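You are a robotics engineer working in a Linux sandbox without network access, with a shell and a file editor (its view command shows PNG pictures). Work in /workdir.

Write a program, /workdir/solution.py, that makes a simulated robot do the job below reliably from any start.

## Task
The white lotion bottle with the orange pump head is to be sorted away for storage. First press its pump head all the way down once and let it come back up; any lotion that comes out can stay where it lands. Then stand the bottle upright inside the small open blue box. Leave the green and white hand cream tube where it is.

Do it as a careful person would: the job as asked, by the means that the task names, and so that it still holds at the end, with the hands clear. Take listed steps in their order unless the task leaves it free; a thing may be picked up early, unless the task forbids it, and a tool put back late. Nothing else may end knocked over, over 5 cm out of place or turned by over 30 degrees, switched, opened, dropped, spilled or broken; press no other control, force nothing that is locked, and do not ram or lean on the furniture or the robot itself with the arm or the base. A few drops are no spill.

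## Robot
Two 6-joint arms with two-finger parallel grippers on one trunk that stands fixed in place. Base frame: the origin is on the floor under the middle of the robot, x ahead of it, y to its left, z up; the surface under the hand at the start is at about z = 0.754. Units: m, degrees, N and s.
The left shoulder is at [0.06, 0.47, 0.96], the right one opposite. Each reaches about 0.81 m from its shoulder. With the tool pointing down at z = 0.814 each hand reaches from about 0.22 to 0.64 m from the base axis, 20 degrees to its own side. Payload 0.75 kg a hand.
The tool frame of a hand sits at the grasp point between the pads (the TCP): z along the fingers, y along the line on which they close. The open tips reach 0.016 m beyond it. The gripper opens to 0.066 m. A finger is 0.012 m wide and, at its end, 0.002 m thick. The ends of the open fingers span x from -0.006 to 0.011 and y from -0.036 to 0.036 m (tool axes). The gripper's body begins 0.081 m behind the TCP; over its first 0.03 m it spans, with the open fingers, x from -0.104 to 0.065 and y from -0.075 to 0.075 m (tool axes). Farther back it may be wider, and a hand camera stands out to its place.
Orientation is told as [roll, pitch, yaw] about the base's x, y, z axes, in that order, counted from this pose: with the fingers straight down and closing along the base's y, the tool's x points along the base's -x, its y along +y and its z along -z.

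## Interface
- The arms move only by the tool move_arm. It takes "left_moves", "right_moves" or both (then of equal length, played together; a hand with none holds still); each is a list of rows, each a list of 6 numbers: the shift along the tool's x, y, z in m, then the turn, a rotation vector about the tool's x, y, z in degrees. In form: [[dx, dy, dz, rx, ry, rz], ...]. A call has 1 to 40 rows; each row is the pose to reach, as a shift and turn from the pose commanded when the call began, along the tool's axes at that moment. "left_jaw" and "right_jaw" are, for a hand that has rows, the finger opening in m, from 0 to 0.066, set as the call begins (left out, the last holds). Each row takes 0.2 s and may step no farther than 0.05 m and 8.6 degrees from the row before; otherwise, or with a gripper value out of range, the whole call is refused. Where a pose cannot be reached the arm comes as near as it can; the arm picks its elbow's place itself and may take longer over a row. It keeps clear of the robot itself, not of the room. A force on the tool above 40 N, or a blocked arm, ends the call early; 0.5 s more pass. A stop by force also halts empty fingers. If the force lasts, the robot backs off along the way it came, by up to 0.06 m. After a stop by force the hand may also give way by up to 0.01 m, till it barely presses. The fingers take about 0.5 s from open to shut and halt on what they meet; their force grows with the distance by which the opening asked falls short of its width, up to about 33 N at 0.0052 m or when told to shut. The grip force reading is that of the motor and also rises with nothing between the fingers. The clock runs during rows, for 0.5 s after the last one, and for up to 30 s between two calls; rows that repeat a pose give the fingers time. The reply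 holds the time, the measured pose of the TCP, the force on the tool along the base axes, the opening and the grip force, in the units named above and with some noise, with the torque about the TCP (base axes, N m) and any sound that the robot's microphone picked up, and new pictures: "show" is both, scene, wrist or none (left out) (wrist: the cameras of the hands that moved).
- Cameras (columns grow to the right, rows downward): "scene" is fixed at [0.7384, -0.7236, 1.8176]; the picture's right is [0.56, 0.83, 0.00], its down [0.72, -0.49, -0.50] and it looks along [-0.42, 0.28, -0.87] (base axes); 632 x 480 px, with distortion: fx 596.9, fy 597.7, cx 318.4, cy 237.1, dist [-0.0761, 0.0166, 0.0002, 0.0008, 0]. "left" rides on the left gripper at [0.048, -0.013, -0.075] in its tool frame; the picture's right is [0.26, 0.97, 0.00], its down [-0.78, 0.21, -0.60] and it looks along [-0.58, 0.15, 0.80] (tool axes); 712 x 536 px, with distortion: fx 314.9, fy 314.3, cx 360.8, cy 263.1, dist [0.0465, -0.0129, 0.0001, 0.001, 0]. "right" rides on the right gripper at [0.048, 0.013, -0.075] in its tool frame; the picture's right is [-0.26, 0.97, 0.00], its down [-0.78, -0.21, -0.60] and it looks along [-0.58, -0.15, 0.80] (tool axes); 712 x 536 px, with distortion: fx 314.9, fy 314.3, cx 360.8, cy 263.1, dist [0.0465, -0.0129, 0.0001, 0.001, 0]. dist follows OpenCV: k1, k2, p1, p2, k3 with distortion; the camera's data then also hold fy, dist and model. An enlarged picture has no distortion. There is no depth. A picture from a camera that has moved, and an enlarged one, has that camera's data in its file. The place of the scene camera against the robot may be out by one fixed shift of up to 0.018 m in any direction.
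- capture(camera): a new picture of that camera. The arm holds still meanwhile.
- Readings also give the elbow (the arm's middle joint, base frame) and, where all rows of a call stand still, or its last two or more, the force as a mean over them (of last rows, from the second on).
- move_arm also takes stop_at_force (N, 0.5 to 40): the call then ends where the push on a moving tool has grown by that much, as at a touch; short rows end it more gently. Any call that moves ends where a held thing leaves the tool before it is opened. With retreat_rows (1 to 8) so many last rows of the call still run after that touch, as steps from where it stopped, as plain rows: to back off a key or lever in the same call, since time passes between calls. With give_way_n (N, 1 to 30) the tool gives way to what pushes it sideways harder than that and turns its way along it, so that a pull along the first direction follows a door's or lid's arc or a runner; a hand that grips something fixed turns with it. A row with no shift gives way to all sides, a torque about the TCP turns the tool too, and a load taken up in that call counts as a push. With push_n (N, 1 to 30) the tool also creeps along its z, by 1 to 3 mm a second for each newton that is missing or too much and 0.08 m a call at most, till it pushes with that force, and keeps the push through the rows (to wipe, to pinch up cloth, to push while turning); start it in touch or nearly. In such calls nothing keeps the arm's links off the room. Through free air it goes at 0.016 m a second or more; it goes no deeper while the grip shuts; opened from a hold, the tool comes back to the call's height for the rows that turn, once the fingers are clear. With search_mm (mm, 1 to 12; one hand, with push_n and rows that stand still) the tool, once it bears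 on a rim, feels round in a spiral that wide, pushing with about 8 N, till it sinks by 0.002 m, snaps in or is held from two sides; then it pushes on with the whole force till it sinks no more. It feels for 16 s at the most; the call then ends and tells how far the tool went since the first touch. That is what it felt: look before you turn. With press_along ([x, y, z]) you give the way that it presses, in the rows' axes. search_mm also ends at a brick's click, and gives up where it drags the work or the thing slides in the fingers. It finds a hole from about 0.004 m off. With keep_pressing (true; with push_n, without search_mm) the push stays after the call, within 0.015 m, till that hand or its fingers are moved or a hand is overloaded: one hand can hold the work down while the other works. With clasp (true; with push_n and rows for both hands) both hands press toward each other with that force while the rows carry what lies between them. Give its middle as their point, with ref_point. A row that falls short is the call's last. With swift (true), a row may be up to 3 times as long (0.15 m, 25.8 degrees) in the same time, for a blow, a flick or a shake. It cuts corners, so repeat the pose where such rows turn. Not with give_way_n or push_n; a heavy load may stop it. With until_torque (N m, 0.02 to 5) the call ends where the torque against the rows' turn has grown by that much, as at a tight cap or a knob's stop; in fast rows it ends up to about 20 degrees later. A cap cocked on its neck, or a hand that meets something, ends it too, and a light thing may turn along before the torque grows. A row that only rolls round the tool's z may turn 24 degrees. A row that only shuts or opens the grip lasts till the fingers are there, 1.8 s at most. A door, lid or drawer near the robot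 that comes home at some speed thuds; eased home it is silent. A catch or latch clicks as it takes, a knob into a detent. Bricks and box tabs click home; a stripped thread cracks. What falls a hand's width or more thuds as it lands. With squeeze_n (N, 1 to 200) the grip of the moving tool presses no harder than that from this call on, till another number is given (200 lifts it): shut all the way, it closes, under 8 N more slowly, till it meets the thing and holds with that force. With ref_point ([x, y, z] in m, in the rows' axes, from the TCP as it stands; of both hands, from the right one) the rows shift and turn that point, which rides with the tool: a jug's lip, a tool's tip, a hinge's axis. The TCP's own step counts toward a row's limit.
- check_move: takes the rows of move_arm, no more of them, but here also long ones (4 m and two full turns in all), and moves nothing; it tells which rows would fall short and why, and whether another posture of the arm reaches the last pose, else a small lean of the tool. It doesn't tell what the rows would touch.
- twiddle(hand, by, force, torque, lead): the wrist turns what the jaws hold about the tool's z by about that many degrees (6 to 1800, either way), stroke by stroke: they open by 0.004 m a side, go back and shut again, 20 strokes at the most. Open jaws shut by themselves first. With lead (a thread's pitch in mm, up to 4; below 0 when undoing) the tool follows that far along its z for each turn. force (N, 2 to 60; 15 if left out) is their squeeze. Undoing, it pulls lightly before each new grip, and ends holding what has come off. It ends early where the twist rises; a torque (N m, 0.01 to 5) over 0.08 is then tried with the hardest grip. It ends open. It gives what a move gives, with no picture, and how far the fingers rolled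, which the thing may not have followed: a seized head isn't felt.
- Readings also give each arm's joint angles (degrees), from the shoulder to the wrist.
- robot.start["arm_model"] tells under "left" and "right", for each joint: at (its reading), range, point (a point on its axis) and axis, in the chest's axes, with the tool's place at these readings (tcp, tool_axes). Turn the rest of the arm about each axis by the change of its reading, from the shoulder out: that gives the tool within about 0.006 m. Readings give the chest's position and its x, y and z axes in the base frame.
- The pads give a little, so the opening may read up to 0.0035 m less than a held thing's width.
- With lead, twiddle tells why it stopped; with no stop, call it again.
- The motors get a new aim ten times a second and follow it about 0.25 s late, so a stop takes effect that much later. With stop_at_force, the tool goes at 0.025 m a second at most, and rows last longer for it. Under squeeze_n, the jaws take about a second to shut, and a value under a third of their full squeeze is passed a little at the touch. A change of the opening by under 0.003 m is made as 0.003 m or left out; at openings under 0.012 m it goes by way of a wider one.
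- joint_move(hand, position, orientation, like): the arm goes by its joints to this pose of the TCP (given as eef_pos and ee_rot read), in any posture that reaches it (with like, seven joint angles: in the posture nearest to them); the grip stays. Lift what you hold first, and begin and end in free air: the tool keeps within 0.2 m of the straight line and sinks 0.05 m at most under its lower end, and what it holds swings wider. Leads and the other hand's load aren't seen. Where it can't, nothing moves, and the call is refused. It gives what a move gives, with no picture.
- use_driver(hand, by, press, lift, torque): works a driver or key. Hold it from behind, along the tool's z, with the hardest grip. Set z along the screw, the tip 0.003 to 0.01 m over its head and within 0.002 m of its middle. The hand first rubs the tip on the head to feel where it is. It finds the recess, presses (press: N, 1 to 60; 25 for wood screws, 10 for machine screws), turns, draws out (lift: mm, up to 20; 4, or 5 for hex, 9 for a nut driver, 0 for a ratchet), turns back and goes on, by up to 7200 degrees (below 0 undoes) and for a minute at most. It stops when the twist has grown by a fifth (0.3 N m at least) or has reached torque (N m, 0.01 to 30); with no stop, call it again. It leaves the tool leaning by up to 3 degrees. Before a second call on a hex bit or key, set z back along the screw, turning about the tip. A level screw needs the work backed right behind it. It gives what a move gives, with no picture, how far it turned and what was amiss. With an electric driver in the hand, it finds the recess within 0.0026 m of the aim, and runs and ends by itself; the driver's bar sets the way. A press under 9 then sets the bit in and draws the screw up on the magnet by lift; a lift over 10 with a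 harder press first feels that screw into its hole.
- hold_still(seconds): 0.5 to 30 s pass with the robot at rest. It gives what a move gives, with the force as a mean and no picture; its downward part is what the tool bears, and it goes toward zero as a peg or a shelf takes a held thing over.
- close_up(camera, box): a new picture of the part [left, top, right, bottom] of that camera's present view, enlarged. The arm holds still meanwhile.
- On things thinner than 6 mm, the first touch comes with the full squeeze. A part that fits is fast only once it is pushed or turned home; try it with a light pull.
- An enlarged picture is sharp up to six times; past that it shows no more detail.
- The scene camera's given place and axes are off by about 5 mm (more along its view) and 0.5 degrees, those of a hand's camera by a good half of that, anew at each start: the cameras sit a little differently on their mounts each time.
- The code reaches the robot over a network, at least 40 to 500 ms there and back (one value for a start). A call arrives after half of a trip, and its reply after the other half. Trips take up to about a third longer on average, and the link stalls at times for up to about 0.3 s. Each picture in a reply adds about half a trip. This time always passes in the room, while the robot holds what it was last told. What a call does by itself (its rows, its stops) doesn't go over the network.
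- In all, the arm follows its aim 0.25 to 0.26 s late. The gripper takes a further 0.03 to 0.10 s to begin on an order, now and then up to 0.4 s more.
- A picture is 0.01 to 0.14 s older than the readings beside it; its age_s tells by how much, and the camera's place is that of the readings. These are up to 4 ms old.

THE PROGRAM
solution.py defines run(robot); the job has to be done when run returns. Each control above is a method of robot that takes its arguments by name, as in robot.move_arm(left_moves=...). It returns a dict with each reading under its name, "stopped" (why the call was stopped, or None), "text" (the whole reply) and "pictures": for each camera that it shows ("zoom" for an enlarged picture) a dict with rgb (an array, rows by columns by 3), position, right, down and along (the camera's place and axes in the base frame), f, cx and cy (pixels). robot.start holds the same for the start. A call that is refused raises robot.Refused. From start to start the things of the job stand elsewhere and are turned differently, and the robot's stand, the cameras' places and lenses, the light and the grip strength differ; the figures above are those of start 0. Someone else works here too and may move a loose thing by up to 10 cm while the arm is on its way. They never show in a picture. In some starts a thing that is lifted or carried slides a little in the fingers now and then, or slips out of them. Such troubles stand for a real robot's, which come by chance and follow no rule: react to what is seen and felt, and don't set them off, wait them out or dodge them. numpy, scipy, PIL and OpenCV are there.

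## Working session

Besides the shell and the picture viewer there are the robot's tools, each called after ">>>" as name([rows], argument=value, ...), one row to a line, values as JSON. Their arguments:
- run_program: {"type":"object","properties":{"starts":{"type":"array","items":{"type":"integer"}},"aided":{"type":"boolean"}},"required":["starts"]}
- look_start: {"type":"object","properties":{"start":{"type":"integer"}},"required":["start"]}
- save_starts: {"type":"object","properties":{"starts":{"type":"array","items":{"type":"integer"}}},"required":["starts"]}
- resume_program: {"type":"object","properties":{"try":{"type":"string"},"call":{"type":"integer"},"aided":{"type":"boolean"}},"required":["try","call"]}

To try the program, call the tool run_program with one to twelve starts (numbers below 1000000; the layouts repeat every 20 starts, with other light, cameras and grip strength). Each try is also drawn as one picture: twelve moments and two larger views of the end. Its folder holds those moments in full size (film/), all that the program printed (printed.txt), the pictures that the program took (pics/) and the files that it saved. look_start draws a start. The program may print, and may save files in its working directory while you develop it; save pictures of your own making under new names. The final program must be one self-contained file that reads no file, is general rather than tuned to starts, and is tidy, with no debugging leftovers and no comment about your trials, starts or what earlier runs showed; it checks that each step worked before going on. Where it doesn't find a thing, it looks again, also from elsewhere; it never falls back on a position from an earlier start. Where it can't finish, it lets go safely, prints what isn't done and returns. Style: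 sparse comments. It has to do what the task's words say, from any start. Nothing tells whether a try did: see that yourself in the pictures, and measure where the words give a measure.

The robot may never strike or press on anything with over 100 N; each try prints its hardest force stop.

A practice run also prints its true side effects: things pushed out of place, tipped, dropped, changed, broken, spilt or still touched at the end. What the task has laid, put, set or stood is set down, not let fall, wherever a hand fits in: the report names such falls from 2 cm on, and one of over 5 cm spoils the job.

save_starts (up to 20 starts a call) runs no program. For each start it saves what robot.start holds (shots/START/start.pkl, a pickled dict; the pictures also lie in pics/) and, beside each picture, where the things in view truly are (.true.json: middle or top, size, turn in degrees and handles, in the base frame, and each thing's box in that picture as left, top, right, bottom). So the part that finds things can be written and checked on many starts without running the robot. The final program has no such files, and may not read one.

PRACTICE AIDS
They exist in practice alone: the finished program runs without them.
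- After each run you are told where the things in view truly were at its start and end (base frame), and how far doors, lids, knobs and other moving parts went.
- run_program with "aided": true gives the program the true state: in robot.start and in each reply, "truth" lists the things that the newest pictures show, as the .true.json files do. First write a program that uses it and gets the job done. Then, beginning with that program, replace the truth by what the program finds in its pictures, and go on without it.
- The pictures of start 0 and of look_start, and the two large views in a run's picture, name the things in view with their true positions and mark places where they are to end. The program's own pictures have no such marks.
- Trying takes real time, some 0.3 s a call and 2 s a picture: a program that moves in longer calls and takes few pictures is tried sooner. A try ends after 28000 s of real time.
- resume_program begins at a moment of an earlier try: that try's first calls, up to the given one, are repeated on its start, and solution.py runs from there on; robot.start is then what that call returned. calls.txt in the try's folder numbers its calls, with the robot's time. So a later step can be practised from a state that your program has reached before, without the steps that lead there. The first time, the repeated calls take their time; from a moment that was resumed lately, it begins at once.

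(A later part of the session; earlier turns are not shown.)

```bash
cd /workdir && cat dev/p1_vision.py
```

```text
"""Press the lotion pump once, then stand the bottle in the blue box."""
from dataclasses import dataclass, replace

import cv2
import numpy as np
from scipy.ndimage import map_coordinates
from scipy.optimize import least_squares
from scipy.spatial.transform import Rotation

UP = np.array([0.0, 0.0, 1.0])
TOOL_DOWN = np.diag([-1.0, 1.0, -1.0])
ROUGH_TABLE_Z = 0.75

# The bottle, in heights above its foot.
HEAD_TOP = 0.205
COLLAR_MID = 0.165
COLLAR_RADIUS = 0.0162
BODY_RADIUS = 0.036
STROKE = 0.013

BOX_HALF = 0.055
BOX_HEIGHT = 0.053
BOX_FLOOR = 0.004
TUBE_HEIGHT = 0.14
TUBE_RADIUS = 0.032

JAW_OPEN = 0.066
# A finger's outline in tool axes, y counted from its pad: inner edge, tip, outer ridge.
FINGER = np.array([[-22.6, 5.8, -42.2], [-3.1, 0.7, 15.8], [7.4, 0.9, 16.3], [14.2, 15.3, -17.2]]) / 1000


def unit(v):
    return v / (np.linalg.norm(v, axis=-1, keepdims=True) + 1e-12)


def turn(vector):
    return Rotation.from_rotvec(vector).as_matrix()


def rotvec(matrix):
    return Rotation.from_matrix(matrix).as_rotvec()


def turn_between(a, b):
    axis = np.cross(a, b)
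    return turn(unit(axis) * np.arctan2(np.linalg.norm(axis), a @ b))


def flat(v):
    return float(np.hypot(v[0], v[1]))


def bearing(v):
    return float(np.degrees(np.arctan2(v[1], v[0])))


def lathe(profile, x=0.0):
    a = np.linspace(0, 2 * np.pi, 32, endpoint=False)
    return np.vstack([np.c_[x + r * np.cos(a), r * np.sin(a), np.full(32, z)] for r, z in profile])


def head_shape():
    points = []
    for inset, z in ((0.7, 194.7), (0, 195.4), (0, 204.3), (0.7, 205.0)):
        for x, y in ((-10 + inset, 8.3), (-8.5, 9.8 - inset), (4.8, 10.8 - inset),
                     (36.4, 5 - inset), (37.6 - inset, 3.8)):
            points += [(x, y, z), (x, -y, z)]
    return np.array(points)


def from_collar(*parts_mm):
    return [part / 1000 - COLLAR_MID * UP for part in parts_mm]


# Convex parts about the collar's middle, with the nozzle along x.
FIXED_PARTS = from_collar(lathe([(15.7, 157.9), (16.2, 158.4), (16.2, 171.8), (7, 174.5)]),
                          lathe([(6.8, 172), (6.8, 177.2), (6.3, 177.7)]),
                          lathe([(4, 177), (4, 192)]))
SLIDING_PARTS = from_collar(head_shape(), lathe([(2.6, 188.3), (2.6, 197)], 34.8), lathe([(4, 190), (4, 196)]))
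BODY, = from_collar(lathe([(31, 0), (34.5, 2), (36, 6), (36, 118), (35, 125), (32, 131), (17, 150)]))


@dataclass
class Bottle:
    collar: np.ndarray
    axes: np.ndarray
    sunk: float = 0.0
    quality: float = 0.0

    def at(self, height, ahead=0.0):
        return self.collar + self.axes @ [ahead, 0, height - COLLAR_MID]

    def place(self, part):
        return part @ self.axes.T + self.collar

    def pump(self):
        return [self.place(p) for p in FIXED_PARTS + [p - self.sunk * UP for p in SLIDING_PARTS]]

    @property
    def lean(self):
        return float(np.degrees(np.arccos(np.clip(self.axes[2, 2], -1, 1))))


@dataclass
class Box:
    centre: np.ndarray
    yaw: float
    quality: float

    def gap(self, foot):
        """The room between the walls and a bottle that stands at foot."""
        beyond = np.abs((foot - self.centre) @ turn(self.yaw * UP)) - BOX_HALF
        return flat(np.maximum(beyond, 0)) - BODY_RADIUS


class View:
    """An undistorted picture with its camera; the rows of axes are right, down and along."""

    def __init__(self, picture, position, axes):
        self.position, self.axes = position, axes
        self.lens = np.array([[picture["f"], 0, picture["cx"]],
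                              [0, picture.get("fy", picture["f"]), picture["cy"]], [0, 0, 1]])
        rgb = np.ascontiguousarray(picture["rgb"])
        self.clear = np.ones(rgb.shape[:2], np.uint8)
        if picture.get("dist") is not None:
            dist = np.array(picture["dist"], float)
            rgb, self.clear = cv2.undistort(rgb, self.lens, dist), cv2.undistort(self.clear, self.lens, dist)
        self.clear = cv2.erode(self.clear, np.ones((3, 3)), borderValue=0)
        self.rgb = cv2.GaussianBlur(rgb.astype(np.float32) / 255, (0, 0), 0.8)
        self.hue, self.sat, self.val = cv2.split(cv2.cvtColor(self.rgb, cv2.COLOR_RGB2HSV))

    def project(self, points):
        q = (points - self.position) @ (self.lens @ self.axes).T
        return q[..., :2] / np.maximum(q[..., 2:], 1e-3)

    def ray(self, pixel):
        return unit(np.linalg.solve(self.lens, [pixel[0], pixel[1], 1]) @ self.axes)

    def on_level(self, pixel, z):
        ray = self.ray(pixel)
        return self.position + ray * (z - self.position[2]) / min(ray[2], -1e-3)

    def scale(self, point):
        return self.lens[0, 0] / max((point - self.position) @ self.axes[2], 0.02)

    def cover(self, parts, grow=0):
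        mask = np.zeros_like(self.clear)
        for part in parts:
            hull = cv2.convexHull(np.clip(self.project(part), -1e4, 1e4).round().astype(np.int32))
            cv2.fillConvexPoly(mask, hull, 1)
            if grow:
                cv2.polylines(mask, [hull], True, 1, 2 * int(np.ceil(grow)))
        return mask > 0

    def coloured(self, hues, sat, val):
        return (self.hue > hues[0]) & (self.hue < hues[1]) & (self.sat > sat) & (self.val > val) & (self.clear > 0)


def sample(image, pixels):
    return map_coordinates(image, [pixels[..., 1], pixels[..., 0]], order=1, mode="nearest")


def blobs(mask, least):
    """The connected patches of a mask as (mask, middle), largest first."""
    count, labels, stats, middles = cv2.connectedComponentsWithStats(mask.astype(np.uint8))
    order = sorted(range(1, count), key=lambda k: -stats[k, cv2.CC_STAT_AREA])
    return [(labels == k, middles[k]) for k in order[:12] if stats[k, cv2.CC_STAT_AREA] >= least]


def grid(*reach_and_step):
    ticks = [np.arange(-round(r / s), round(r / s) + 1) * s for r, s in reach_and_step]
    return np.stack(np.meshgrid(*ticks), -1).reshape(-1, len(ticks))


def fingers(width):
    return [(FINGER + [0, width / 2, 0]) * [1, side, 1] for side in (1, -1)]


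def mount_error(views):
    """The shift of a hand camera that puts the open fingers on their edges, from views given in tool axes."""
    points, tangents, weights = [], [], []
    for side, outline in zip((1, -1), fingers(JAW_OPEN)):
        for k, (count, first, last) in enumerate(((20, 0.1, 0.97), (6, 0.2, 0.8), (16, 0.03, 0.9))):
            edge = outline[k + 1] - outline[k]
            points += [outline[k] + t * edge for t in np.linspace(first, last, count)]
            tangents += [edge * side * 0.01] * count
            weights += [12 / count] * count
    points, weights, project = np.array(points), np.array(weights), views[0].project
    normals = unit(project(points + tangents) - project(points)) @ [[0, -1], [1, 0]]
    grey = np.max([view.val for view in views], 0)
    soft = cv2.GaussianBlur(np.log(grey + 0.05), (0, 0), 2)
    shifts = grid((0.012, 0.001), (0.009, 0.001), (0.018, 0.0015))
    pixels = project(points - shifts[:, None])
    rise = sample(soft, pixels + 5 * normals) - sample(soft, pixels - 5 * normals)
    best = shifts[np.argmax(np.tanh(2 * rise) @ weights)]
    for reach in (10, 5):
        steps = np.arange(-reach, reach + 0.1, 0.25)
        pixels = project(points - best)
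        slope = np.diff(sample(grey, pixels[:, None] + steps[:, None] * normals[:, None]))
        peak = np.maximum(slope - 0.6 * slope.max(1, keepdims=True), 0)
        edges = pixels + normals * (peak @ (steps[:-1] + 0.125) / (peak.sum(1) + 1e-12))[:, None]
        trust = np.clip(slope.max(1) / 0.004 - 0.5, 0, 1) * np.sqrt(weights) * sample(views[0].clear, edges)
        best = least_squares(lambda x: np.r_[((project(points - x) - edges) * normals).sum(1) * trust, x / 0.008],
                             best + 1e-4, x_scale=0.001, loss="soft_l1", f_scale=0.5).x
    return best


def orange_patches(view):
    mask = view.coloured((15, 39), 0.55, 0.07).astype(np.uint8)
    mask = cv2.morphologyEx(mask, cv2.MORPH_OPEN, np.ones((3, 3)))
    return [(patch, middle) for patch, middle in blobs(mask, 20)
            if np.median(view.hue[patch]) < 37.5 and np.median(view.sat[patch]) > 0.6]


def pump_outline(view, near):
    """The orange mask around a point, and those points of its outline that no finger of this hand borders."""
    reach = 0.06 * view.scale(near)
    patches = [p for p, middle in orange_patches(view) if np.linalg.norm(middle - view.project(near)) < reach]
    if not patches:
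        return None, []
    hue, val = np.median(view.hue[patches[0]]), np.median(view.val[patches[0]])
    apart = cv2.distanceTransform((~np.any(patches, 0)).astype(np.uint8), cv2.DIST_L2, 3)
    sheen = (view.rgb[..., 0] - view.rgb[..., 1] > 0.15 * view.val) & view.coloured((5, hue + 3), 0.2, 0.4 * val)
    mask = view.coloured((hue - 14, hue + 7), 0.48, 0.3 * val) & (apart < 4.5)
    wide = cv2.morphologyEx((sheen & ~mask & (apart < reach / 6)).astype(np.uint8), cv2.MORPH_OPEN, np.ones((3, 3)))
    mask = mask.astype(np.uint8) | wide
    mask = cv2.morphologyEx(cv2.medianBlur(mask, 3), cv2.MORPH_CLOSE, np.ones((3, 3)))
    redness = view.rgb[..., 0] - view.rgb[..., 2]
    free = cv2.erode(view.clear, np.ones((7, 7)))
    steps = np.arange(-3, 3.1, 0.5)
    points = [np.zeros((0, 2))]
    for contour in cv2.findContours(mask, cv2.RETR_EXTERNAL, cv2.CHAIN_APPROX_NONE)[0]:
        if len(contour) < 16:
            continue
        cv2.drawContours(mask, [contour], -1, 1, -1)
        c = contour[:, 0]
        normals = unit((np.roll(c, -3, 0) - np.roll(c, 3, 0)).astype(float)) @ [[0, 1], [-1, 0]]
        fall = np.maximum(-np.diff(sample(redness, c[:, None] + steps[:, None] * normals[:, None])), 0) ** 2
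        offset = fall @ (steps[:-1] + 0.25) / (fall.sum(1) + 1e-12)
        points.append((c + offset[:, None] * normals)[free[c[:, 1], c[:, 0]] > 0])
    points = np.vstack(points)
    return mask > 0, points[::max(1, len(points) // 120)]


def outside(view, parts, pixels):
    """How far pixels lie outside the joint outline of convex parts."""
    gaps = []
    for part in parts:
        q = view.project(part)
        hull = q[cv2.convexHull(q.astype(np.float32), returnPoints=False)[:, 0]]
        normals = unit(np.roll(hull, -1, 0) - hull) @ [[0, -1], [1, 0]]
        gaps.append((pixels @ normals.T - (normals * hull).sum(1)).max(1))
    return np.min(gaps, 0)


def fit_pump(view, guess, shift, lean, any_yaw=False, pressed=False):
    """The bottle whose pump matches the orange outline; shift (m) and lean (degrees) are the guess's doubts."""
    middle = guess.at(0.185)
    mask, pixels = pump_outline(view, middle)
    if len(pixels) < 25:
        return None
    noise = max(0.5, 0.00025 * view.scale(middle))
    doubt = np.r_[np.broadcast_to(shift, 3), np.radians([lean, lean, 60]), 0.02 if pressed else 1e-5]
    lit = (view.clear > 0) & (view.val > 0.45 * np.median(view.val[mask]))

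    def bottle(x):
        return Bottle(guess.collar + x[:3], turn([x[3], x[4], 0]) @ guess.axes @ turn(UP * x[5]), guess.sunk + x[6])

    def misfit(x, soft):
        gap = outside(view, bottle(x).pump(), pixels) / (noise * soft)
        knee = np.where(gap > 0, 2.0, 1.0)
        return np.r_[0.5 * np.sign(gap) * knee * np.sqrt(np.log1p((gap / knee) ** 2)), (x - wanted(x)) / doubt]

    def wanted(x):
        return np.r_[np.zeros(5), x[5] * any_yaw, 0]

    def solve(x, soft, rounds):
        return least_squares(misfit, x, x_scale=[0.005] * 3 + [0.05, 0.05, 0.2, 0.005], args=(soft,),
                             max_nfev=rounds, ftol=1e-3)

    def rated(x):
        found = bottle(solve(solve(x, 3, 12).x, 1, 20).x)
        close = np.mean(np.abs(outside(view, found.pump(), pixels)) < 2.5 * noise)
        drawn = view.cover(found.pump())
        overlap = (drawn & mask).sum() / ((drawn & lit) | mask).sum()
        return replace(found, quality=float(close * overlap))

    start = np.array([1e-3] * 5 + [0.1, 0])
    best = rated(solve(start, 10, 12).x)
    if any_yaw and best.quality < 0.8:
        rough = [solve(start + np.eye(7)[5] * yaw, 10, 10) for yaw in np.radians(np.arange(45, 360, 45))]
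        rough.sort(key=lambda result: result.cost)
        best = max([best] + [rated(result.x) for result in rough[:2]], key=lambda found: found.quality)
    return best


def box_marks(view, centre, yaw, gap):
    """Weighted points about the box's centre on both sides of its blue walls' edges, and points on its far rim."""
    sight = unit(centre + BOX_HEIGHT / 2 * UP - view.position)
    corners = np.array([[1, 1, 0], [-1, 1, 0], [-1, -1, 0], [1, -1, 0]]) * BOX_HALF @ turn(UP * yaw).T
    sides = (corners + np.roll(corners, 1, 0)) / 2
    facing = (unit(sides) * unit(view.position - centre - sides)).sum(1)
    along = np.linspace(0.05, 0.95, 8)[:, None]
    top = BOX_HEIGHT * UP
    walls, weights, rim = [np.zeros((0, 3))], [], []

    def edge(a, b, inward, depth, weight):
        normal = unit(np.cross(b - a, sight))
        normal *= np.sign(normal @ inward)
        line = a + along * (b - a)
        walls.extend([line + depth * normal, line - gap * normal])
        weights.extend([weight] * len(line) + [-weight] * len(line))

    for k in range(4):
        a, b = corners[k - 1], corners[k]
        if facing[k] > 0.08:
            depth = min(gap, facing[k] * BOX_HEIGHT / 2)
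            edge(a, b, UP, depth, facing[k])
            edge(a * 0.98 + top, b * 0.98 + top, -UP, depth, 1)
            for end, other, neighbour in ((a, b, k - 1), (b, a, (k + 1) % 4)):
                if facing[neighbour] <= 0.08:
                    edge(end, end + top, other - end, gap, 0.5)
        else:
            rim.append((a + along * (b - a)) * 0.99 + top)
    return np.vstack(walls), np.array(weights), np.vstack(rim)


def fit_box(view, guess, reach, bottle=None):
    """The box on the level of the guess, within reach of it, whose edges match the picture's blue best."""
    scale = view.scale(guess)
    usable = view.clear > 0
    if bottle is not None:
        usable &= ~view.cover([bottle.place(BODY)] + bottle.pump(), 0.004 * view.scale(bottle.collar))
    blueness = (view.rgb[..., 2] - view.rgb[..., 0]) / (view.val + 0.04)
    blue = np.clip((blueness - 0.22) / 0.15, 0, 1) * (view.coloured((208, 232), 0.25, 0.05) & usable)
    size = 2 * int(0.002 * scale) + 5
    lines = cv2.morphologyEx(np.maximum(blueness, -0.2), cv2.MORPH_TOPHAT, np.ones((size, size)))
    light = cv2.blur(view.val, (size, size)) > 0.4 * np.percentile(view.val, 90)
    lines = np.clip((lines - 0.05) / 0.06, 0, 1) * (usable & light & (blueness > -0.03))
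    best = Box(np.array(guess, float), 0.0, 0.0)
    for span, step, swing, twist, gap in ((reach, 0.005, 45, 7.5, 0.007), (0.008, 0.002, 9, 3, 0.004),
                                          (0.003, 0.0006, 3, 0.75, 0.002)):
        gap = max(gap, 1.5 / scale)
        wall_map = cv2.GaussianBlur(blue, (0, 0), gap * scale / 2)
        thick = np.ones((2 * int(0.4 * gap * scale) + 1,) * 2)
        rim_map = cv2.GaussianBlur(cv2.dilate(lines, thick), (0, 0), gap * scale / 3)
        rim_map -= cv2.GaussianBlur(rim_map, (0, 0), 2 * gap * scale)
        centres = best.centre + grid((span, step), (span, step), (0, 1))
        found = []
        for yaw in best.yaw + np.radians(np.arange(-swing, swing + 0.1, twist)):
            walls, weights, rim = box_marks(view, best.centre, yaw, gap)
            score = sample(wall_map, view.project(centres[:, None] + walls)) @ weights
            score += 1.5 * sample(rim_map, view.project(centres[:, None] + rim)).sum(1)
            score /= weights[weights > 0].sum() + len(rim)
            found.append(Box(centres[score.argmax()], yaw, float(score.max())))
        best = max(found, key=lambda box: box.quality)
    return best


def find_tube(view, table_z):
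    """Where the tube stands, by its green cap."""
    red, green, blue = cv2.split(cv2.GaussianBlur(view.rgb, (0, 0), 1))
    greenness = (green - np.maximum(red, blue)) / (green + 0.05) * view.clear
    mask = cv2.morphologyEx((greenness > 0.1).astype(np.uint8), cv2.MORPH_CLOSE, np.ones((5, 5)))
    for patch, middle in blobs(mask, 20):
        spot = view.on_level(middle, table_z + 0.025)
        if flat(spot) < 1.2 and greenness[patch].max() > 0.17 and np.sqrt(patch.sum()) / view.scale(spot) < 0.09:
            return spot + 0.015 * unit((spot - view.position) * [1, 1, 0]) - 0.025 * UP
    return None
```

```bash
cd /workdir && cat dev/p2_arm.py
```

```text
UPPER_ARM, FOREARM, WRIST_TO_TCP = 0.306, 0.300, 0.200
TRUNK_FRONT, TRUNK_SIDE = 0.22, 0.62
FINGER_TIP = np.array([0.006, 0.0, 0.015])
PAD_MIDDLE = np.array([-0.0015, 0.0, 0.005])
CARRY_HEIGHT = BOX_HEIGHT + 0.016
LOW_HEIGHT = 0.02
LOAD_SAG = 0.022
STRIDE = 0.055


class Setback(Exception):
    """A step didn't work; a fresh look and another attempt may help."""


class GiveUp(Exception):
    """The job can't be finished."""


def tool_axes(heading, tilt):
    """Fingers down, leaning by tilt degrees toward the heading and closing level."""
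    return Rotation.from_euler("yz", [-tilt, heading], degrees=True).as_matrix() @ TOOL_DOWN


def picture_axes(picture):
    return np.array([picture["right"], picture["down"], picture["along"]])


class Camera:
    """The fixed scene camera; shift brings its given place in line with the arms."""

    def __init__(self, robot, name):
        self.robot, self.name = robot, name
        self.first = robot.start["pictures"][name]
        self.shift = np.zeros(3)

    def place(self):
        return self.first["position"] + self.shift, picture_axes(self.first)

    def view(self, picture):
        return View(picture, *self.place())

    def look(self):
        return self.view(self.robot.capture(camera=self.name)["pictures"][self.name])

    def zoom(self, point, radius):
        position, axes = self.place()
        x, y, z = axes @ (point - position)
        rows, columns = self.first["rgb"].shape[:2]
        scale = self.first["f"] / max(z, 0.01)
        size = np.array([columns, rows])
        half = max(radius * scale / rows, 1 / 12) * size
        if half[1] > 0.42 * rows:
            return self.look()
        middle = np.clip([self.first["cx"] + x * scale, self.first["cy"] + y * scale], half, size - half)
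        box = [int(v) for v in np.r_[middle - half, middle + half]]
        return self.view(self.robot.close_up(camera=self.name, box=box)["pictures"]["zoom"])

    def align(self, seen, known):
        self.shift = self.shift + known.collar - seen.collar


class Hand(Camera):
    """An arm with its gripper and camera; twist is the turn from the tool's read axes to its true ones."""

    def __init__(self, robot, name):
        super().__init__(robot, name)
        start = robot.start
        self.shoulder = np.add(start["chest position"], start["arm_model"][name]["point"][1])
        self.twist = np.eye(3)
        self.note(start)
        self.mount = (self.first["position"] - self.position) @ self.read_axes
        self.mount_axes = picture_axes(self.first) @ self.read_axes
        self.finger_views = []
        self.learn_mount(self.first)

    def note(self, reply):
        self.position = np.array(reply[self.name + "_eef_pos"])
        self.read_axes = Rotation.from_euler("xyz", reply[self.name + "_ee_rot"], degrees=True).as_matrix() @ TOOL_DOWN
        self.force = np.array(reply[self.name + "_ft_force"])
        self.width = reply[self.name + "_grip_width"]

    @property
    def axes(self):
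        return self.read_axes @ self.twist

    def point(self, offset):
        return self.position + self.axes @ offset

    def learn_mount(self, picture):
        if self.width > JAW_OPEN - 0.001 and picture["f"] == self.first["f"] and len(self.finger_views) < 8:
            self.finger_views.append(View(picture, self.mount, self.mount_axes))
            self.shift = np.clip(mount_error(self.finger_views), -0.014, 0.014)

    def place(self):
        return self.point(self.mount + self.shift), self.mount_axes @ self.axes.T

    def view(self, picture):
        self.read_axes = Rotation.from_matrix(picture_axes(picture).T @ self.mount_axes).as_matrix()
        self.position = picture["position"] - self.read_axes @ self.mount
        self.learn_mount(picture)
        view = super().view(picture)
        roots = [[[0.028, side * (self.width / 2 + y), -0.05] for y in (0.004, 0.04)] for side in (1, -1)]
        shapes = [np.vstack(pair) @ self.axes.T + self.position for pair in zip(fingers(self.width), roots)]
        view.clear[view.cover(shapes, 0.0004 * view.scale(self.position))] = 0
        return view

    def correct(self, rotation):
        self.twist = self.read_axes.T @ rotation @ self.axes

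    def align(self, seen, known):
        eye = self.place()[0]
        rotation = Rotation.align_vectors([unit(known.collar - eye), known.axes[:, 2]],
                                          [unit(seen.collar - eye), seen.axes[:, 2]], [100, 1])[0]
        self.correct(rotation.as_matrix())
        eye = self.place()[0]
        moved = self.position + rotation.apply(seen.collar - self.position)
        moved = eye + unit(moved - eye) * np.linalg.norm(known.collar - eye)
        self.correct(turn_between(unit(moved - self.position), unit(known.collar - self.position)))

    def heading(self, point):
        return bearing(point - self.shoulder)

    def strain(self, position, axes, spare=0.008):
        """How awkward a pose is for this arm: about 0 where easy, infinite where it is not to be used."""
        wrist = position - WRIST_TO_TCP * axes[:, 2] - self.shoulder
        span = np.linalg.norm(wrist)
        if span > UPPER_ARM + FOREARM - 0.003 - spare or flat(wrist) < 0.13:
            return np.inf
        fold = np.arccos((span ** 2 + FOREARM ** 2 - UPPER_ARM ** 2) / (2 * span * FOREARM))
        slope = np.arctan2(wrist[2], flat(wrist)) - fold
        below_forearm = unit(wrist * [1, 1, 0]) * np.sin(slope) - UP * np.cos(slope)
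        bend = np.degrees(np.arcsin(np.clip(axes[:, 2] @ below_forearm, -1, 1)))
        if bend < 5:
            return np.inf
        return (max(0, span - 0.54) / 0.03) ** 3 + (max(0, 20 - bend) / 12) ** 2 \
            + (max(0, 0.22 - flat(wrist)) / 0.05) ** 2

    def play(self, poses, jaw=None, **options):
        """Passes through poses, one to a row; tells why the call stopped early, if it did."""
        rows = [np.r_[(position - self.position) @ self.read_axes,
                      np.degrees(rotvec(self.read_axes.T @ axes @ self.twist.T))].tolist() for position, axes in poses]
        options[self.name + "_moves"] = rows
        if jaw is not None:
            options[self.name + "_jaw"] = jaw
        reply = self.robot.move_arm(**options)
        self.note(reply)
        return reply["stopped"]

    def move(self, position, axes=None, pace=0.03, rest=1, **options):
        """Goes straight to a pose, easing in and out, at no more than pace metres a row."""
        shift = position - self.position
        swing = np.zeros(3) if axes is None else rotvec(axes @ self.axes.T)
        count = int(np.clip(np.ceil(1.5 * max(np.linalg.norm(shift) / pace, np.linalg.norm(swing) / 0.12)), 1, 38))
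        shares = [t * t * (3 - 2 * t) for t in np.arange(1, count + 1) / count] + [1] * rest
        stopped = self.play([(self.position + s * shift, turn(s * swing) @ self.axes) for s in shares[:40]], **options)
        if stopped and "left the tool" not in stopped:
            raise Setback(f"the {self.name} hand was stopped: {stopped}")

    def settle(self, position, axes, within=0.003, **options):
        """Moves, then takes out what the soft joints leave over."""
        self.move(position, axes, **options)
        for _ in range(3):
            miss, swing = position - self.position, rotvec(axes @ self.axes.T)
            if max(np.linalg.norm(miss), 0.1 * np.linalg.norm(swing)) < within:
                break
            if np.linalg.norm(miss) > 0.05:
                raise Setback(f"the {self.name} hand fell short")
            self.move(self.position + 0.8 * miss, turn(0.8 * swing) @ self.axes, pace=0.015)

    def step_down(self, depth, line, axes):
        """Aims lower by depth while steering toward the vertical through line; gives how far the hand sank."""
        height = self.position[2]
        sideways = np.clip(line - self.position, -0.004, 0.004) * [0.8, 0.8, 0]
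        self.move(self.position + sideways - depth * UP, turn(0.7 * rotvec(axes @ self.axes.T)) @ self.axes, rest=2)
        return height - self.position[2]

    def set_jaw(self, width):
        self.move(self.position, rest=3, jaw=width)


@dataclass
class Carry:
    hand: Hand
    tilt: float
    headings: np.ndarray
    path: np.ndarray
    cost: float

    def at(self, share):
        """The foot's place and the tool's heading, part of the way along."""
        *foot, heading = [np.interp(share, np.linspace(0, 1, len(values)), values)
                          for values in (*self.path.T, self.headings)]
        return np.array(foot), heading


def nozzle_room(bottle, axes):
    """The least gap between nozzle and fingers as these come in open along their axis and shut on the collar."""
    nozzle = np.array([[x, y, z - COLLAR_MID] for x, w, low in ((0.02, 0.008, 0.195), (0.029, 0.0065, 0.195),
                                                               (0.0375, 0.005, 0.188))
                       for y in (-w, w) for z in (low, HEAD_TOP)])
    x, y, z = (nozzle @ bottle.axes.T @ axes + PAD_MIDDLE).T
    back = np.arange(0, 0.07, 0.01)[:, None]
    half_gap = np.where(back > 0, JAW_OPEN / 2 - 0.003, COLLAR_RADIUS)
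    from_tip = FINGER_TIP[2] - z - back
    return np.max([np.abs(x - PAD_MIDDLE[0]) - 0.006 - 0.33 * from_tip, half_gap - np.abs(y), -from_tip], 0).min()


def tube_room(foot, axes, tubes):
    """The least gap between a tube and the underside of the gripper that holds the standing bottle."""
    underside = np.array([[0.065, -0.03, -0.081], [0.065, 0.03, -0.081], [0.035, -0.075, -0.06],
                          [0.035, 0.075, -0.06], [0.065, 0, -0.12]])
    points = (underside - PAD_MIDDLE) @ axes.T + foot + COLLAR_MID * UP
    above = points[:, 2] - foot[2] - TUBE_HEIGHT
    return min([np.maximum(above, np.linalg.norm((points - tube)[:, :2], axis=1) - TUBE_RADIUS - 0.02).min()
                for tube in tubes], default=1.0)


def carry_paths(start, end, tubes):
    """Ways for the bottle's foot that keep clear of the tube and the trunk, with a cost for each."""
    t = np.linspace(0, 1, 9)[:, None]
    across = unit(np.cross(UP, end - start))
    for bulge in (0, 0.05, -0.05, 0.1, -0.1, 0.16, -0.16):
        path = start + t * (end - start) + 4 * t * (1 - t) * bulge * across
        gaps = [np.linalg.norm((path - tube)[:, :2], axis=1) for tube in tubes]
        by_tube = any(gap.min() < min(BODY_RADIUS + TUBE_RADIUS + 0.03, gap[0], gap[-1]) - 0.004 for gap in gaps)
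        front = min(TRUNK_FRONT + BODY_RADIUS + 0.03, start[0], end[0])
        by_trunk = np.any((path[:, 0] < front - 0.002) & (np.abs(path[:, 1]) < TRUNK_SIDE + 0.06))
        if not by_tube and not by_trunk:
            yield path, 5 * abs(bulge)


def plan_carry(hand, bottle, end, tubes):
    """The easiest way for a hand to take the bottle by its collar and stand it at end."""
    start = bottle.at(0)
    best = Carry(hand, 0, None, None, np.inf)
    for path, detour in list(carry_paths(start, end, tubes))[:2]:
        for tilt in range(0, 75, 5):
            def strain(foot, heading, lifts=(0, CARRY_HEIGHT)):
                axes = tool_axes(heading, tilt)
                if 0 in lifts and tube_room(foot, axes, tubes) < 0.02:
                    return np.inf
                return max(hand.strain(foot + (COLLAR_MID + lift) * UP - axes @ PAD_MIDDLE, axes) for lift in lifts)

            fixed = detour + ((tilt - 25) / 40) ** 2 + strain(end, hand.heading(end))
            for skew in sorted(range(-60, 61, 10), key=abs):
                if fixed + (skew / 45) ** 2 >= best.cost:
                    break
                headings = np.array([hand.heading(foot) for foot in path]) + np.linspace(skew, 0, len(path))
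                room = nozzle_room(bottle, tool_axes(headings[0], tilt))
                cost = fixed + (skew / 45) ** 2 + (max(0, 0.008 - room) / 0.003) ** 2 + strain(start, headings[0])
                if room > 0.002 and cost < best.cost and \
                        all(strain(*pair, lifts=[CARRY_HEIGHT]) < np.inf for pair in zip(path, headings)):
                    best = Carry(hand, tilt, headings, path, cost)
    return best


def plan_leg(hands, bottle, box, tubes):
    """The next carry: into the box, or to a spot on the way from where a second grip gets there more easily."""
    start = bottle.at(0)
    best = min((plan_carry(hand, bottle, box.centre, tubes) for hand in hands), key=lambda plan: plan.cost)
    least, final = best.cost - 2.5, True
    for distance in np.arange(0.05, flat(box.centre - start) - 0.14, 0.03):
        spot = start + distance * unit(box.centre - start)
        if least < 0 or any(flat(spot - tube) < 0.11 for tube in tubes):
            continue
        for hand in hands:
            first = plan_carry(hand, bottle, spot, tubes)
            if first.cost < least:
                yaw = np.radians(first.headings[-1] - first.headings[0])
                moved = Bottle(spot + COLLAR_MID * UP, turn(yaw * UP) @ bottle.axes)
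                cost = first.cost + min(plan_carry(other, moved, box.centre, tubes).cost for other in hands)
                if cost < least:
                    best, least, final = first, cost, False
    if best.cost == np.inf:
        raise GiveUp("no arm can bring the bottle to the box")
    return best, final


def plan_press(hands, bottle):
    options = []
    for hand in hands:
        for tilt in range(0, 70, 5):
            axes = tool_axes(hand.heading(bottle.collar), tilt)
            position = bottle.at(HEAD_TOP + 0.02) - axes @ FINGER_TIP
            options.append((hand.strain(position, axes) + ((tilt - 30) / 35) ** 2, hand, axes))
    cost, hand, axes = min(options, key=lambda option: option[0])
    if cost == np.inf:
        raise GiveUp("no arm reaches the pump")
    return hand, axes
```

```bash
cd /workdir && cat dev/p3_job.py
```

```text
def recentred(view, guess, reach):
    """The guess, shifted across the view onto the largest orange patch within reach of it."""
    middle = guess.at(0.185)
    for _, pixel in orange_patches(view):
        shift = (pixel - view.project(middle)) @ view.axes[:2] / view.scale(middle)
        if np.linalg.norm(shift) < reach:
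            return replace(guess, collar=guess.collar + shift)
    return guess


def good(found, least):
    return found is not None and found.quality >= least


def better(*fits):
    return max(fits, key=lambda found: -1 if found is None else found.quality)


class Job:
    def __init__(self, robot):
        self.robot = robot
        self.scene = Camera(robot, "scene")
        self.hands = [Hand(robot, "left"), Hand(robot, "right")]
        self.table_z = ROUGH_TABLE_Z
        self.bottle = self.box = None
        self.tubes = []
        self.holder = self.grip = self.origin = None
        self.pressed = self.stored = False

    def other(self, hand):
        return self.hands[hand is self.hands[0]]

    # Looking

    def search_views(self):
        """The scene camera's view, then the hands' views from more and more places."""
        yield self.scene, self.scene.look()
        for inward in (45, 0, -40):
            for hand in self.hands:
                heading = np.radians(-inward * np.sign(hand.shoulder[1]))
                spot = hand.shoulder + 0.55 * np.array([np.cos(heading), np.sin(heading), 0])
                self.stand_by(hand, np.r_[spot[:2], self.table_z + 0.1])
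                yield hand, hand.look()
            yield self.scene, self.scene.look()

    def find_bottle(self):
        for camera, view in self.search_views():
            for _, pixel in orange_patches(view)[:3]:
                middle = view.on_level(pixel, self.table_z + 0.185)
                if flat(middle) > 1.3:
                    continue
                fixed = camera is self.scene
                seen = fit_pump(camera.zoom(middle, 0.07), Bottle(middle - 0.02 * UP, np.eye(3)),
                                [0.04, 0.04, 0.012 if fixed else 0.03], 1 if fixed else 5, any_yaw=True)
                if good(seen, 0.5):
                    self.bottle = replace(seen, axes=turn_between(seen.axes[:, 2], UP) @ seen.axes)
                    if not fixed:
                        self.adopt(camera, seen)
                    return
        raise GiveUp("no upright bottle is to be seen")

    def find_box(self):
        for camera, view in self.search_views():
            blue = view.coloured((208, 232), 0.42, 0.06)
            for _, pixel in blobs(blue & ~view.cover([self.bottle.place(BODY)], 3), 10)[:4]:
                guess = view.on_level(pixel, self.table_z + 0.03) - 0.03 * UP
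                if flat(guess) < 1.3:
                    rough = fit_box(view, guess, 0.09, self.bottle)
                    if good(rough, 0.12):
                        self.box = fit_box(camera.zoom(rough.centre + 0.03 * UP, 0.11), rough.centre, 0.03, self.bottle)
                        if good(self.box, 0.3):
                            return
        raise GiveUp("the blue box is not to be seen")

    def note_tube(self, view):
        tube = find_tube(view, self.table_z)
        if tube is not None:
            self.tubes = self.tubes[-1:] + [tube]

    def adopt(self, hand, seen):
        """Takes over a hand's sight of the standing bottle; its seeming lean is the hand's own."""
        level = turn_between(seen.axes[:, 2], UP)
        hand.correct(level)
        self.bottle = Bottle(hand.position + level @ (seen.collar - hand.position), level @ seen.axes, seen.sunk)

    def inspect(self, hand, first=False):
        view = hand.look()
        seen = None if first else fit_pump(view, self.bottle, 0.01, 1.5)
        if not good(seen, 0.6):
            seen = better(seen, fit_pump(view, recentred(view, self.bottle, 0.12), 0.03, 4, any_yaw=True))
        if not good(seen, 0.4) or seen.lean > 14:
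            raise Setback("the bottle doesn't stand where it was seen")
        before = self.bottle
        self.adopt(hand, seen)
        if np.linalg.norm(self.bottle.collar - before.collar) > (0.05 if first else 0.018) \
                or self.bottle.axes[:, 0] @ before.axes[:, 0] < np.cos(np.radians(20)):
            raise Setback("the bottle has moved")

    def box_from(self, camera):
        """The box as a camera at a distance sees it against the bottle, whose place the arms know."""
        middle = self.bottle.at(0.185)
        fixed = camera is self.scene
        doubt = 0.045 if fixed else 0.015 + 0.13 * np.linalg.norm(middle - camera.place()[0])
        view = camera.zoom(middle, 0.03 + doubt)
        seen = fit_pump(view, recentred(view, self.bottle, 0.02 + doubt), 0.01, 1 if fixed else 4)
        if good(seen, 0.3):
            camera.align(seen, self.bottle)
        elif not fixed:
            return None
        view = camera.zoom(self.box.centre + 0.04 * UP, 0.17)
        box = fit_box(view, np.r_[self.box.centre[:2], self.table_z], 0.14, self.bottle)
        return box if good(box, 0.2) else None

    def locate_box(self, cameras):
        """Joins the cameras' sights of the box, each surer across its view than along it."""
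        sights = [(camera, self.box_from(camera)) for camera in cameras]
        sights = sorted([s for s in sights if s[1] is not None], key=lambda s: -s[1].quality)
        if not sights:
            return False
        best = sights[0][1]
        weight, total = np.zeros((2, 2)), np.zeros(2)
        for camera, box in sights:
            if flat(box.centre - best.centre) < 0.025:
                along = unit((box.centre - camera.place()[0])[:2])
                share = np.eye(2) - 0.7 * np.outer(along, along)
                weight, total = weight + share, total + share @ box.centre[:2]
        self.box = replace(best, centre=np.r_[np.linalg.solve(weight, total), self.table_z])
        return True

    # Moving

    def withdraw(self, hand):
        """Backs a low hand out along its fingers, then up past the pump."""
        for direction, most in ((-hand.axes[:, 2], 0.09), (UP, 0.2)):
            lack = self.table_z + HEAD_TOP + 0.035 - hand.point(FINGER_TIP)[2]
            if lack > 0.005:
                hand.move(hand.position + direction * min(most, lack / max(direction[2], 0.1)), pace=0.015)

    def stand_by(self, hand, watch):
        """Parks a hand high and near its shoulder, with its camera on a point."""
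        self.withdraw(hand)
        distance = flat(watch - hand.shoulder)
        out = np.clip(distance - 0.3, 0.22, 0.3)
        position = hand.shoulder + out * unit((watch - hand.shoulder) * [1, 1, 0])
        position[2] = self.table_z + 0.36
        slant = np.degrees(np.arctan2(distance - out + 0.07, position[2] + 0.05 - watch[2]))
        hand.move(position, tool_axes(hand.heading(watch), np.clip(slant - 26, 0, 45)), pace=0.04, jaw=JAW_OPEN)

    def close_in(self, hand, axes, aim, within, first=False):
        """Brings the hand to aim(bottle) under its own camera."""
        for attempt in range(4):
            hand.settle(aim(self.bottle), axes, within, pace=0.035 if first else 0.015)
            self.inspect(hand, first and attempt == 0)
            if np.linalg.norm(aim(self.bottle) - hand.position) < 1.5 * within:
                return
        if np.linalg.norm(aim(self.bottle) - hand.position) > 3 * within:
            raise Setback("the hand doesn't come to rest at the bottle")

    # Pressing

    def press_pump(self):
        hand, axes = plan_press(self.hands, self.bottle)
        self.stand_by(self.other(hand), self.bottle.at(0.1))

        def over(height, back=0.0):
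            return lambda bottle: bottle.at(HEAD_TOP + height, 0.002) - axes @ (FINGER_TIP + [0, 0, back])

        self.close_in(hand, axes, over(0.025, 0.04), 0.01, first=True)
        self.close_in(hand, axes, over(0.018), 0.003)
        self.table_z = self.bottle.at(0)[2]
        hand.set_jaw(0)
        touch = over(0)(self.bottle)
        try:
            self.push_home(hand, axes, touch)
            self.pressed = True
        finally:
            self.ease_off(hand, axes, touch)
        self.close_in(hand, axes, over(0.025, 0.02), 0.01, first=True)

    def push_home(self, hand, axes, touch):
        """Pushes down in small steps till the head is down and the hand sinks no further."""
        depth, mark, blocked = -1.0, np.inf, 0.0
        for _ in range(45):
            step = 0.003 if np.linalg.norm(hand.force) > 26 else 0.005
            try:
                hand.step_down(step, touch, axes)
            except Setback:
                if depth < STROKE - 0.003:
                    raise
                return
            depth = touch[2] - hand.position[2]
            mark, blocked = (mark, blocked + step) if hand.position[2] > mark - 0.0006 else (hand.position[2], 0.0)
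            if depth < -0.006:
                continue
            guess = replace(self.bottle, sunk=float(np.clip(depth, 0, STROKE)))
            seen = fit_pump(hand.look(), guess, 0.005, 2, pressed=True)
            if not good(seen, 0.25) or flat(seen.collar - guess.collar) > 0.012 or depth > STROKE + 0.01:
                raise Setback("the pump isn't under the fingers")
            plainly_down = seen.sunk > STROKE - 0.0007 or hand.force[2] > 34
            if max(depth, seen.sunk) > STROKE - 0.003 and blocked > (0.0055 if plainly_down else 0.014):
                return
        raise Setback("the pump doesn't go all the way down")

    def ease_off(self, hand, axes, touch):
        for _ in range(12):
            if hand.position[2] > touch[2] + 0.008:
                break
            hand.step_down(-0.015, touch, axes)
        hand.set_jaw(JAW_OPEN)

    # Carrying

    def take(self, plan):
        hand, axes = plan.hand, tool_axes(plan.headings[0], plan.tilt)

        def behind(back, height=0.0):
            return lambda bottle: bottle.collar + height * UP - axes @ (PAD_MIDDLE + [0, 0, back])

        back = min(0.08 / -axes[2, 2], 0.13)
        self.close_in(hand, axes, behind(back, 0.09 + back * axes[2, 2]), 0.006, first=True)
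        self.close_in(hand, axes, behind(0.06), 0.004)
        self.close_in(hand, axes, behind(0.02), 0.003)
        self.close_in(hand, axes, behind(0), 0.002)
        self.origin = self.bottle.at(0)
        self.table_z = self.origin[2]
        self.holder = hand
        self.hold(self.bottle)
        hand.set_jaw(0)
        if not self.check_grip():
            self.release()
            raise Setback("the collar isn't well in the grip")

    def hold(self, bottle):
        hand = self.holder
        self.bottle = bottle
        self.grip = Bottle((bottle.collar - hand.position) @ hand.axes, hand.axes.T @ bottle.axes)

    def held(self):
        return Bottle(self.holder.point(self.grip.collar), self.holder.axes @ self.grip.axes)

    def on_collar(self):
        return abs(self.holder.width - 2 * COLLAR_RADIUS) < 0.004

    def check_grip(self):
        """Looks how the bottle sits in the fingers; tells whether they have a firm hold of its collar."""
        hand = self.holder
        if hand.width < 0.004:
            raise Setback("the bottle slipped out of the fingers")
        view, guess = hand.look(), self.held()
        seen = fit_pump(view, guess, 0.006, 1.5)
        if not good(seen, 0.5):
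            slid = [replace(guess, collar=hand.point(PAD_MIDDLE) - drop * UP) for drop in (0.012, 0.03)]
            seen = better(seen, *[fit_pump(view, bottle, 0.01, 4, any_yaw=not self.on_collar()) for bottle in slid])
            if not good(seen, 0.25):
                seen = guess if self.on_collar() else slid[1]
        self.hold(seen)
        return self.on_collar() and np.linalg.norm(self.grip.collar - PAD_MIDDLE) < 0.0065

    def pose_for(self, foot, heading=None):
        """The tool's pose that holds the bottle upright with its foot at a place."""
        axes = turn_between(self.held().axes[:, 2], UP) @ self.holder.axes
        if heading is not None:
            axes = turn(np.radians(heading + 90 - bearing(axes[:, 1])) * UP) @ axes
        return foot - axes @ self.grip.at(0), axes

    def bring(self, spot, height, heading=None, within=0.006, firmly=True):
        """Carries the bottle's foot to a height over a spot; beside the box, a poor hold ends the carry."""
        hand, foot = self.holder, np.r_[spot[:2], self.table_z + height]
        for _ in range(5 + int(flat(foot - self.bottle.at(0)) / STRIDE)):
            position, axes = self.pose_for(foot, heading)
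            shift = position - hand.position
            share = min(1.0, STRIDE / (flat(shift) + 1e-9)) if shift[2] < 0.012 or flat(shift) < 0.025 else 0.0
            hand.move(hand.position + shift * [share, share, 1], turn(share * rotvec(axes @ hand.axes.T)) @ hand.axes,
                      pace=0.016)
            if not self.check_grip() and firmly and self.box.gap(self.bottle.at(0)) > 0.012:
                raise Setback("the bottle has slid in the fingers")
            if np.linalg.norm(self.bottle.at(0) - foot) < within and self.bottle.lean < 500 * within:
                return
        if np.linalg.norm(self.bottle.at(0) - foot) > within + 0.008:
            raise Setback("the arm doesn't get the bottle there")

    def carry(self, plan, final):
        """Carries the bottle low over the table, to the path's end or till the box is near."""
        hand = plan.hand
        hand.move(hand.position + (LOAD_SAG + LOW_HEIGHT / 2) * UP, pace=0.012)
        if not self.check_grip():
            raise Setback("the bottle has slid in the fingers")
        self.bring(self.origin, LOW_HEIGHT, within=0.009)
        length = np.linalg.norm(np.diff(plan.path, axis=0), axis=1).sum()
        shares = np.linspace(0, 1, 40)
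        last = max([share for share in shares if self.box.gap(plan.at(share)[0]) > 0.035], default=0)
        for share in np.linspace(0, last, int(np.ceil(last * length / STRIDE)) + 1)[1:]:
            foot, heading = plan.at(share)
            if self.locate_box([self.scene]) and self.box.gap(foot) < 0.02:
                break
            self.bring(foot, LOW_HEIGHT, heading, within=0.014)
        if final:
            self.enter_box()
        elif not self.lower(self.bottle.at(0), 0):
            raise Setback("the bottle came down on something")

    def enter_box(self):
        hand = self.holder
        for _ in range(8):
            if not self.locate_box([self.other(hand), self.scene]):
                raise Setback("the box isn't where it was")
            spot, foot = self.box.centre, self.bottle.at(0)
            if flat(spot - foot) < 0.009:
                if self.lower(spot, BOX_FLOOR):
                    return
            elif hand.strain(*self.pose_for(spot + CARRY_HEIGHT * UP, hand.heading(spot)), spare=0) == np.inf:
                raise Setback("the box is out of reach with this grip")
            if self.bottle.at(0)[2] < self.table_z + CARRY_HEIGHT - 0.008:
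                self.bring(foot, CARRY_HEIGHT + 0.003, within=0.008)
            self.bring(spot, CARRY_HEIGHT, hand.heading(spot))
        raise Setback("the bottle doesn't go into the box")

    def lower(self, spot, height):
        """Lowers the bottle over a spot till something bears it; tells whether that was at the expected height."""
        hand, foot = self.holder, np.r_[spot[:2], self.table_z + height]
        free, blocked = 2.0, 0.0
        for _ in range(30):
            position, axes = self.pose_for(foot)
            left, width = hand.position[2] - position[2], hand.width
            step = float(np.clip(left, 0.005, 0.016))
            if left < 0.003 and not self.on_collar():
                # Bearing down on the head would work the pump.
                if self.held().lean < 3:
                    break
                hand.step_down(0, position, axes)
                self.check_grip()
            elif hand.step_down(step, position, axes) > 0.3 * step:
                free, blocked = float(np.clip(hand.force[2], 0, free + 2)), 0.0
            else:
                blocked += step
                if hand.force[2] > free + 4 or blocked > 0.045:
                    break
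            if abs(hand.width - width) > 0.002:
                self.check_grip()
        self.check_grip()
        return self.bottle.at(0)[2] < foot[2] + 0.016

    def release(self):
        hand, self.bottle = self.holder, self.held()
        position, axes = hand.position, hand.axes
        hand.move(position + 0.004 * UP, rest=3, jaw=JAW_OPEN)
        self.holder = None
        hand.settle(position - 0.02 * axes[:, 2], axes, 0.006, pace=0.01)
        self.withdraw(hand)

    def put_back(self):
        """Stands the held bottle on the table, clear of the box, and lets go."""
        try:
            self.check_grip()
            spot = self.bottle.at(0)
            if self.box.gap(spot) < 0.008 and flat(spot - self.origin) > 0.02:
                self.bring(spot, CARRY_HEIGHT, within=0.01, firmly=False)
                self.bring(self.origin, CARRY_HEIGHT, self.holder.heading(self.origin), within=0.02, firmly=False)
        except Setback as setback:
            print("While putting the bottle back:", setback)
        try:
            if self.holder.width > 0.004:
                self.lower(self.held().at(0), 0)
        finally:
            self.release()

    def in_box(self):
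        return flat(self.bottle.at(0) - self.box.centre) < BOX_HALF

    def store_bottle(self):
        if not self.locate_box([self.scene]):
            self.find_box()
        if not self.in_box():
            self.note_tube(self.scene.look())
            plan, final = plan_leg(self.hands, self.bottle, self.box, self.tubes)
            self.stand_by(self.other(plan.hand), plan.path[-1] + 0.12 * UP)
            self.take(plan)
            self.carry(plan, final)
            self.release()
            self.inspect(plan.hand, first=True)
            self.stand_by(plan.hand, self.bottle.collar)
            if not self.locate_box([self.other(plan.hand), self.scene]):
                raise Setback("the box isn't where it was")
        self.stored = self.in_box()

    def let_go(self):
        if self.holder:
            self.put_back()
        for hand in self.hands:
            self.withdraw(hand)

    def work(self):
        for _ in range(16):
            try:
                self.let_go()
                self.find_bottle()
                if self.box is None:
                    self.find_box()
                if not self.pressed:
                    self.press_pump()
                self.store_bottle()
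                if self.stored:
                    return
            except Setback as setback:
                print("Trying again:", setback)


def run(robot):
    job = Job(robot)
    for step in (job.work, job.let_go):
        try:
            step()
        except (GiveUp, Setback, robot.Refused) as trouble:
            print("Stopping:", trouble)
    if not job.pressed:
        print("Not done: the pump hasn't been pressed all the way down.")
    if not job.stored:
        print("Not done: the bottle doesn't stand in the blue box.")
```

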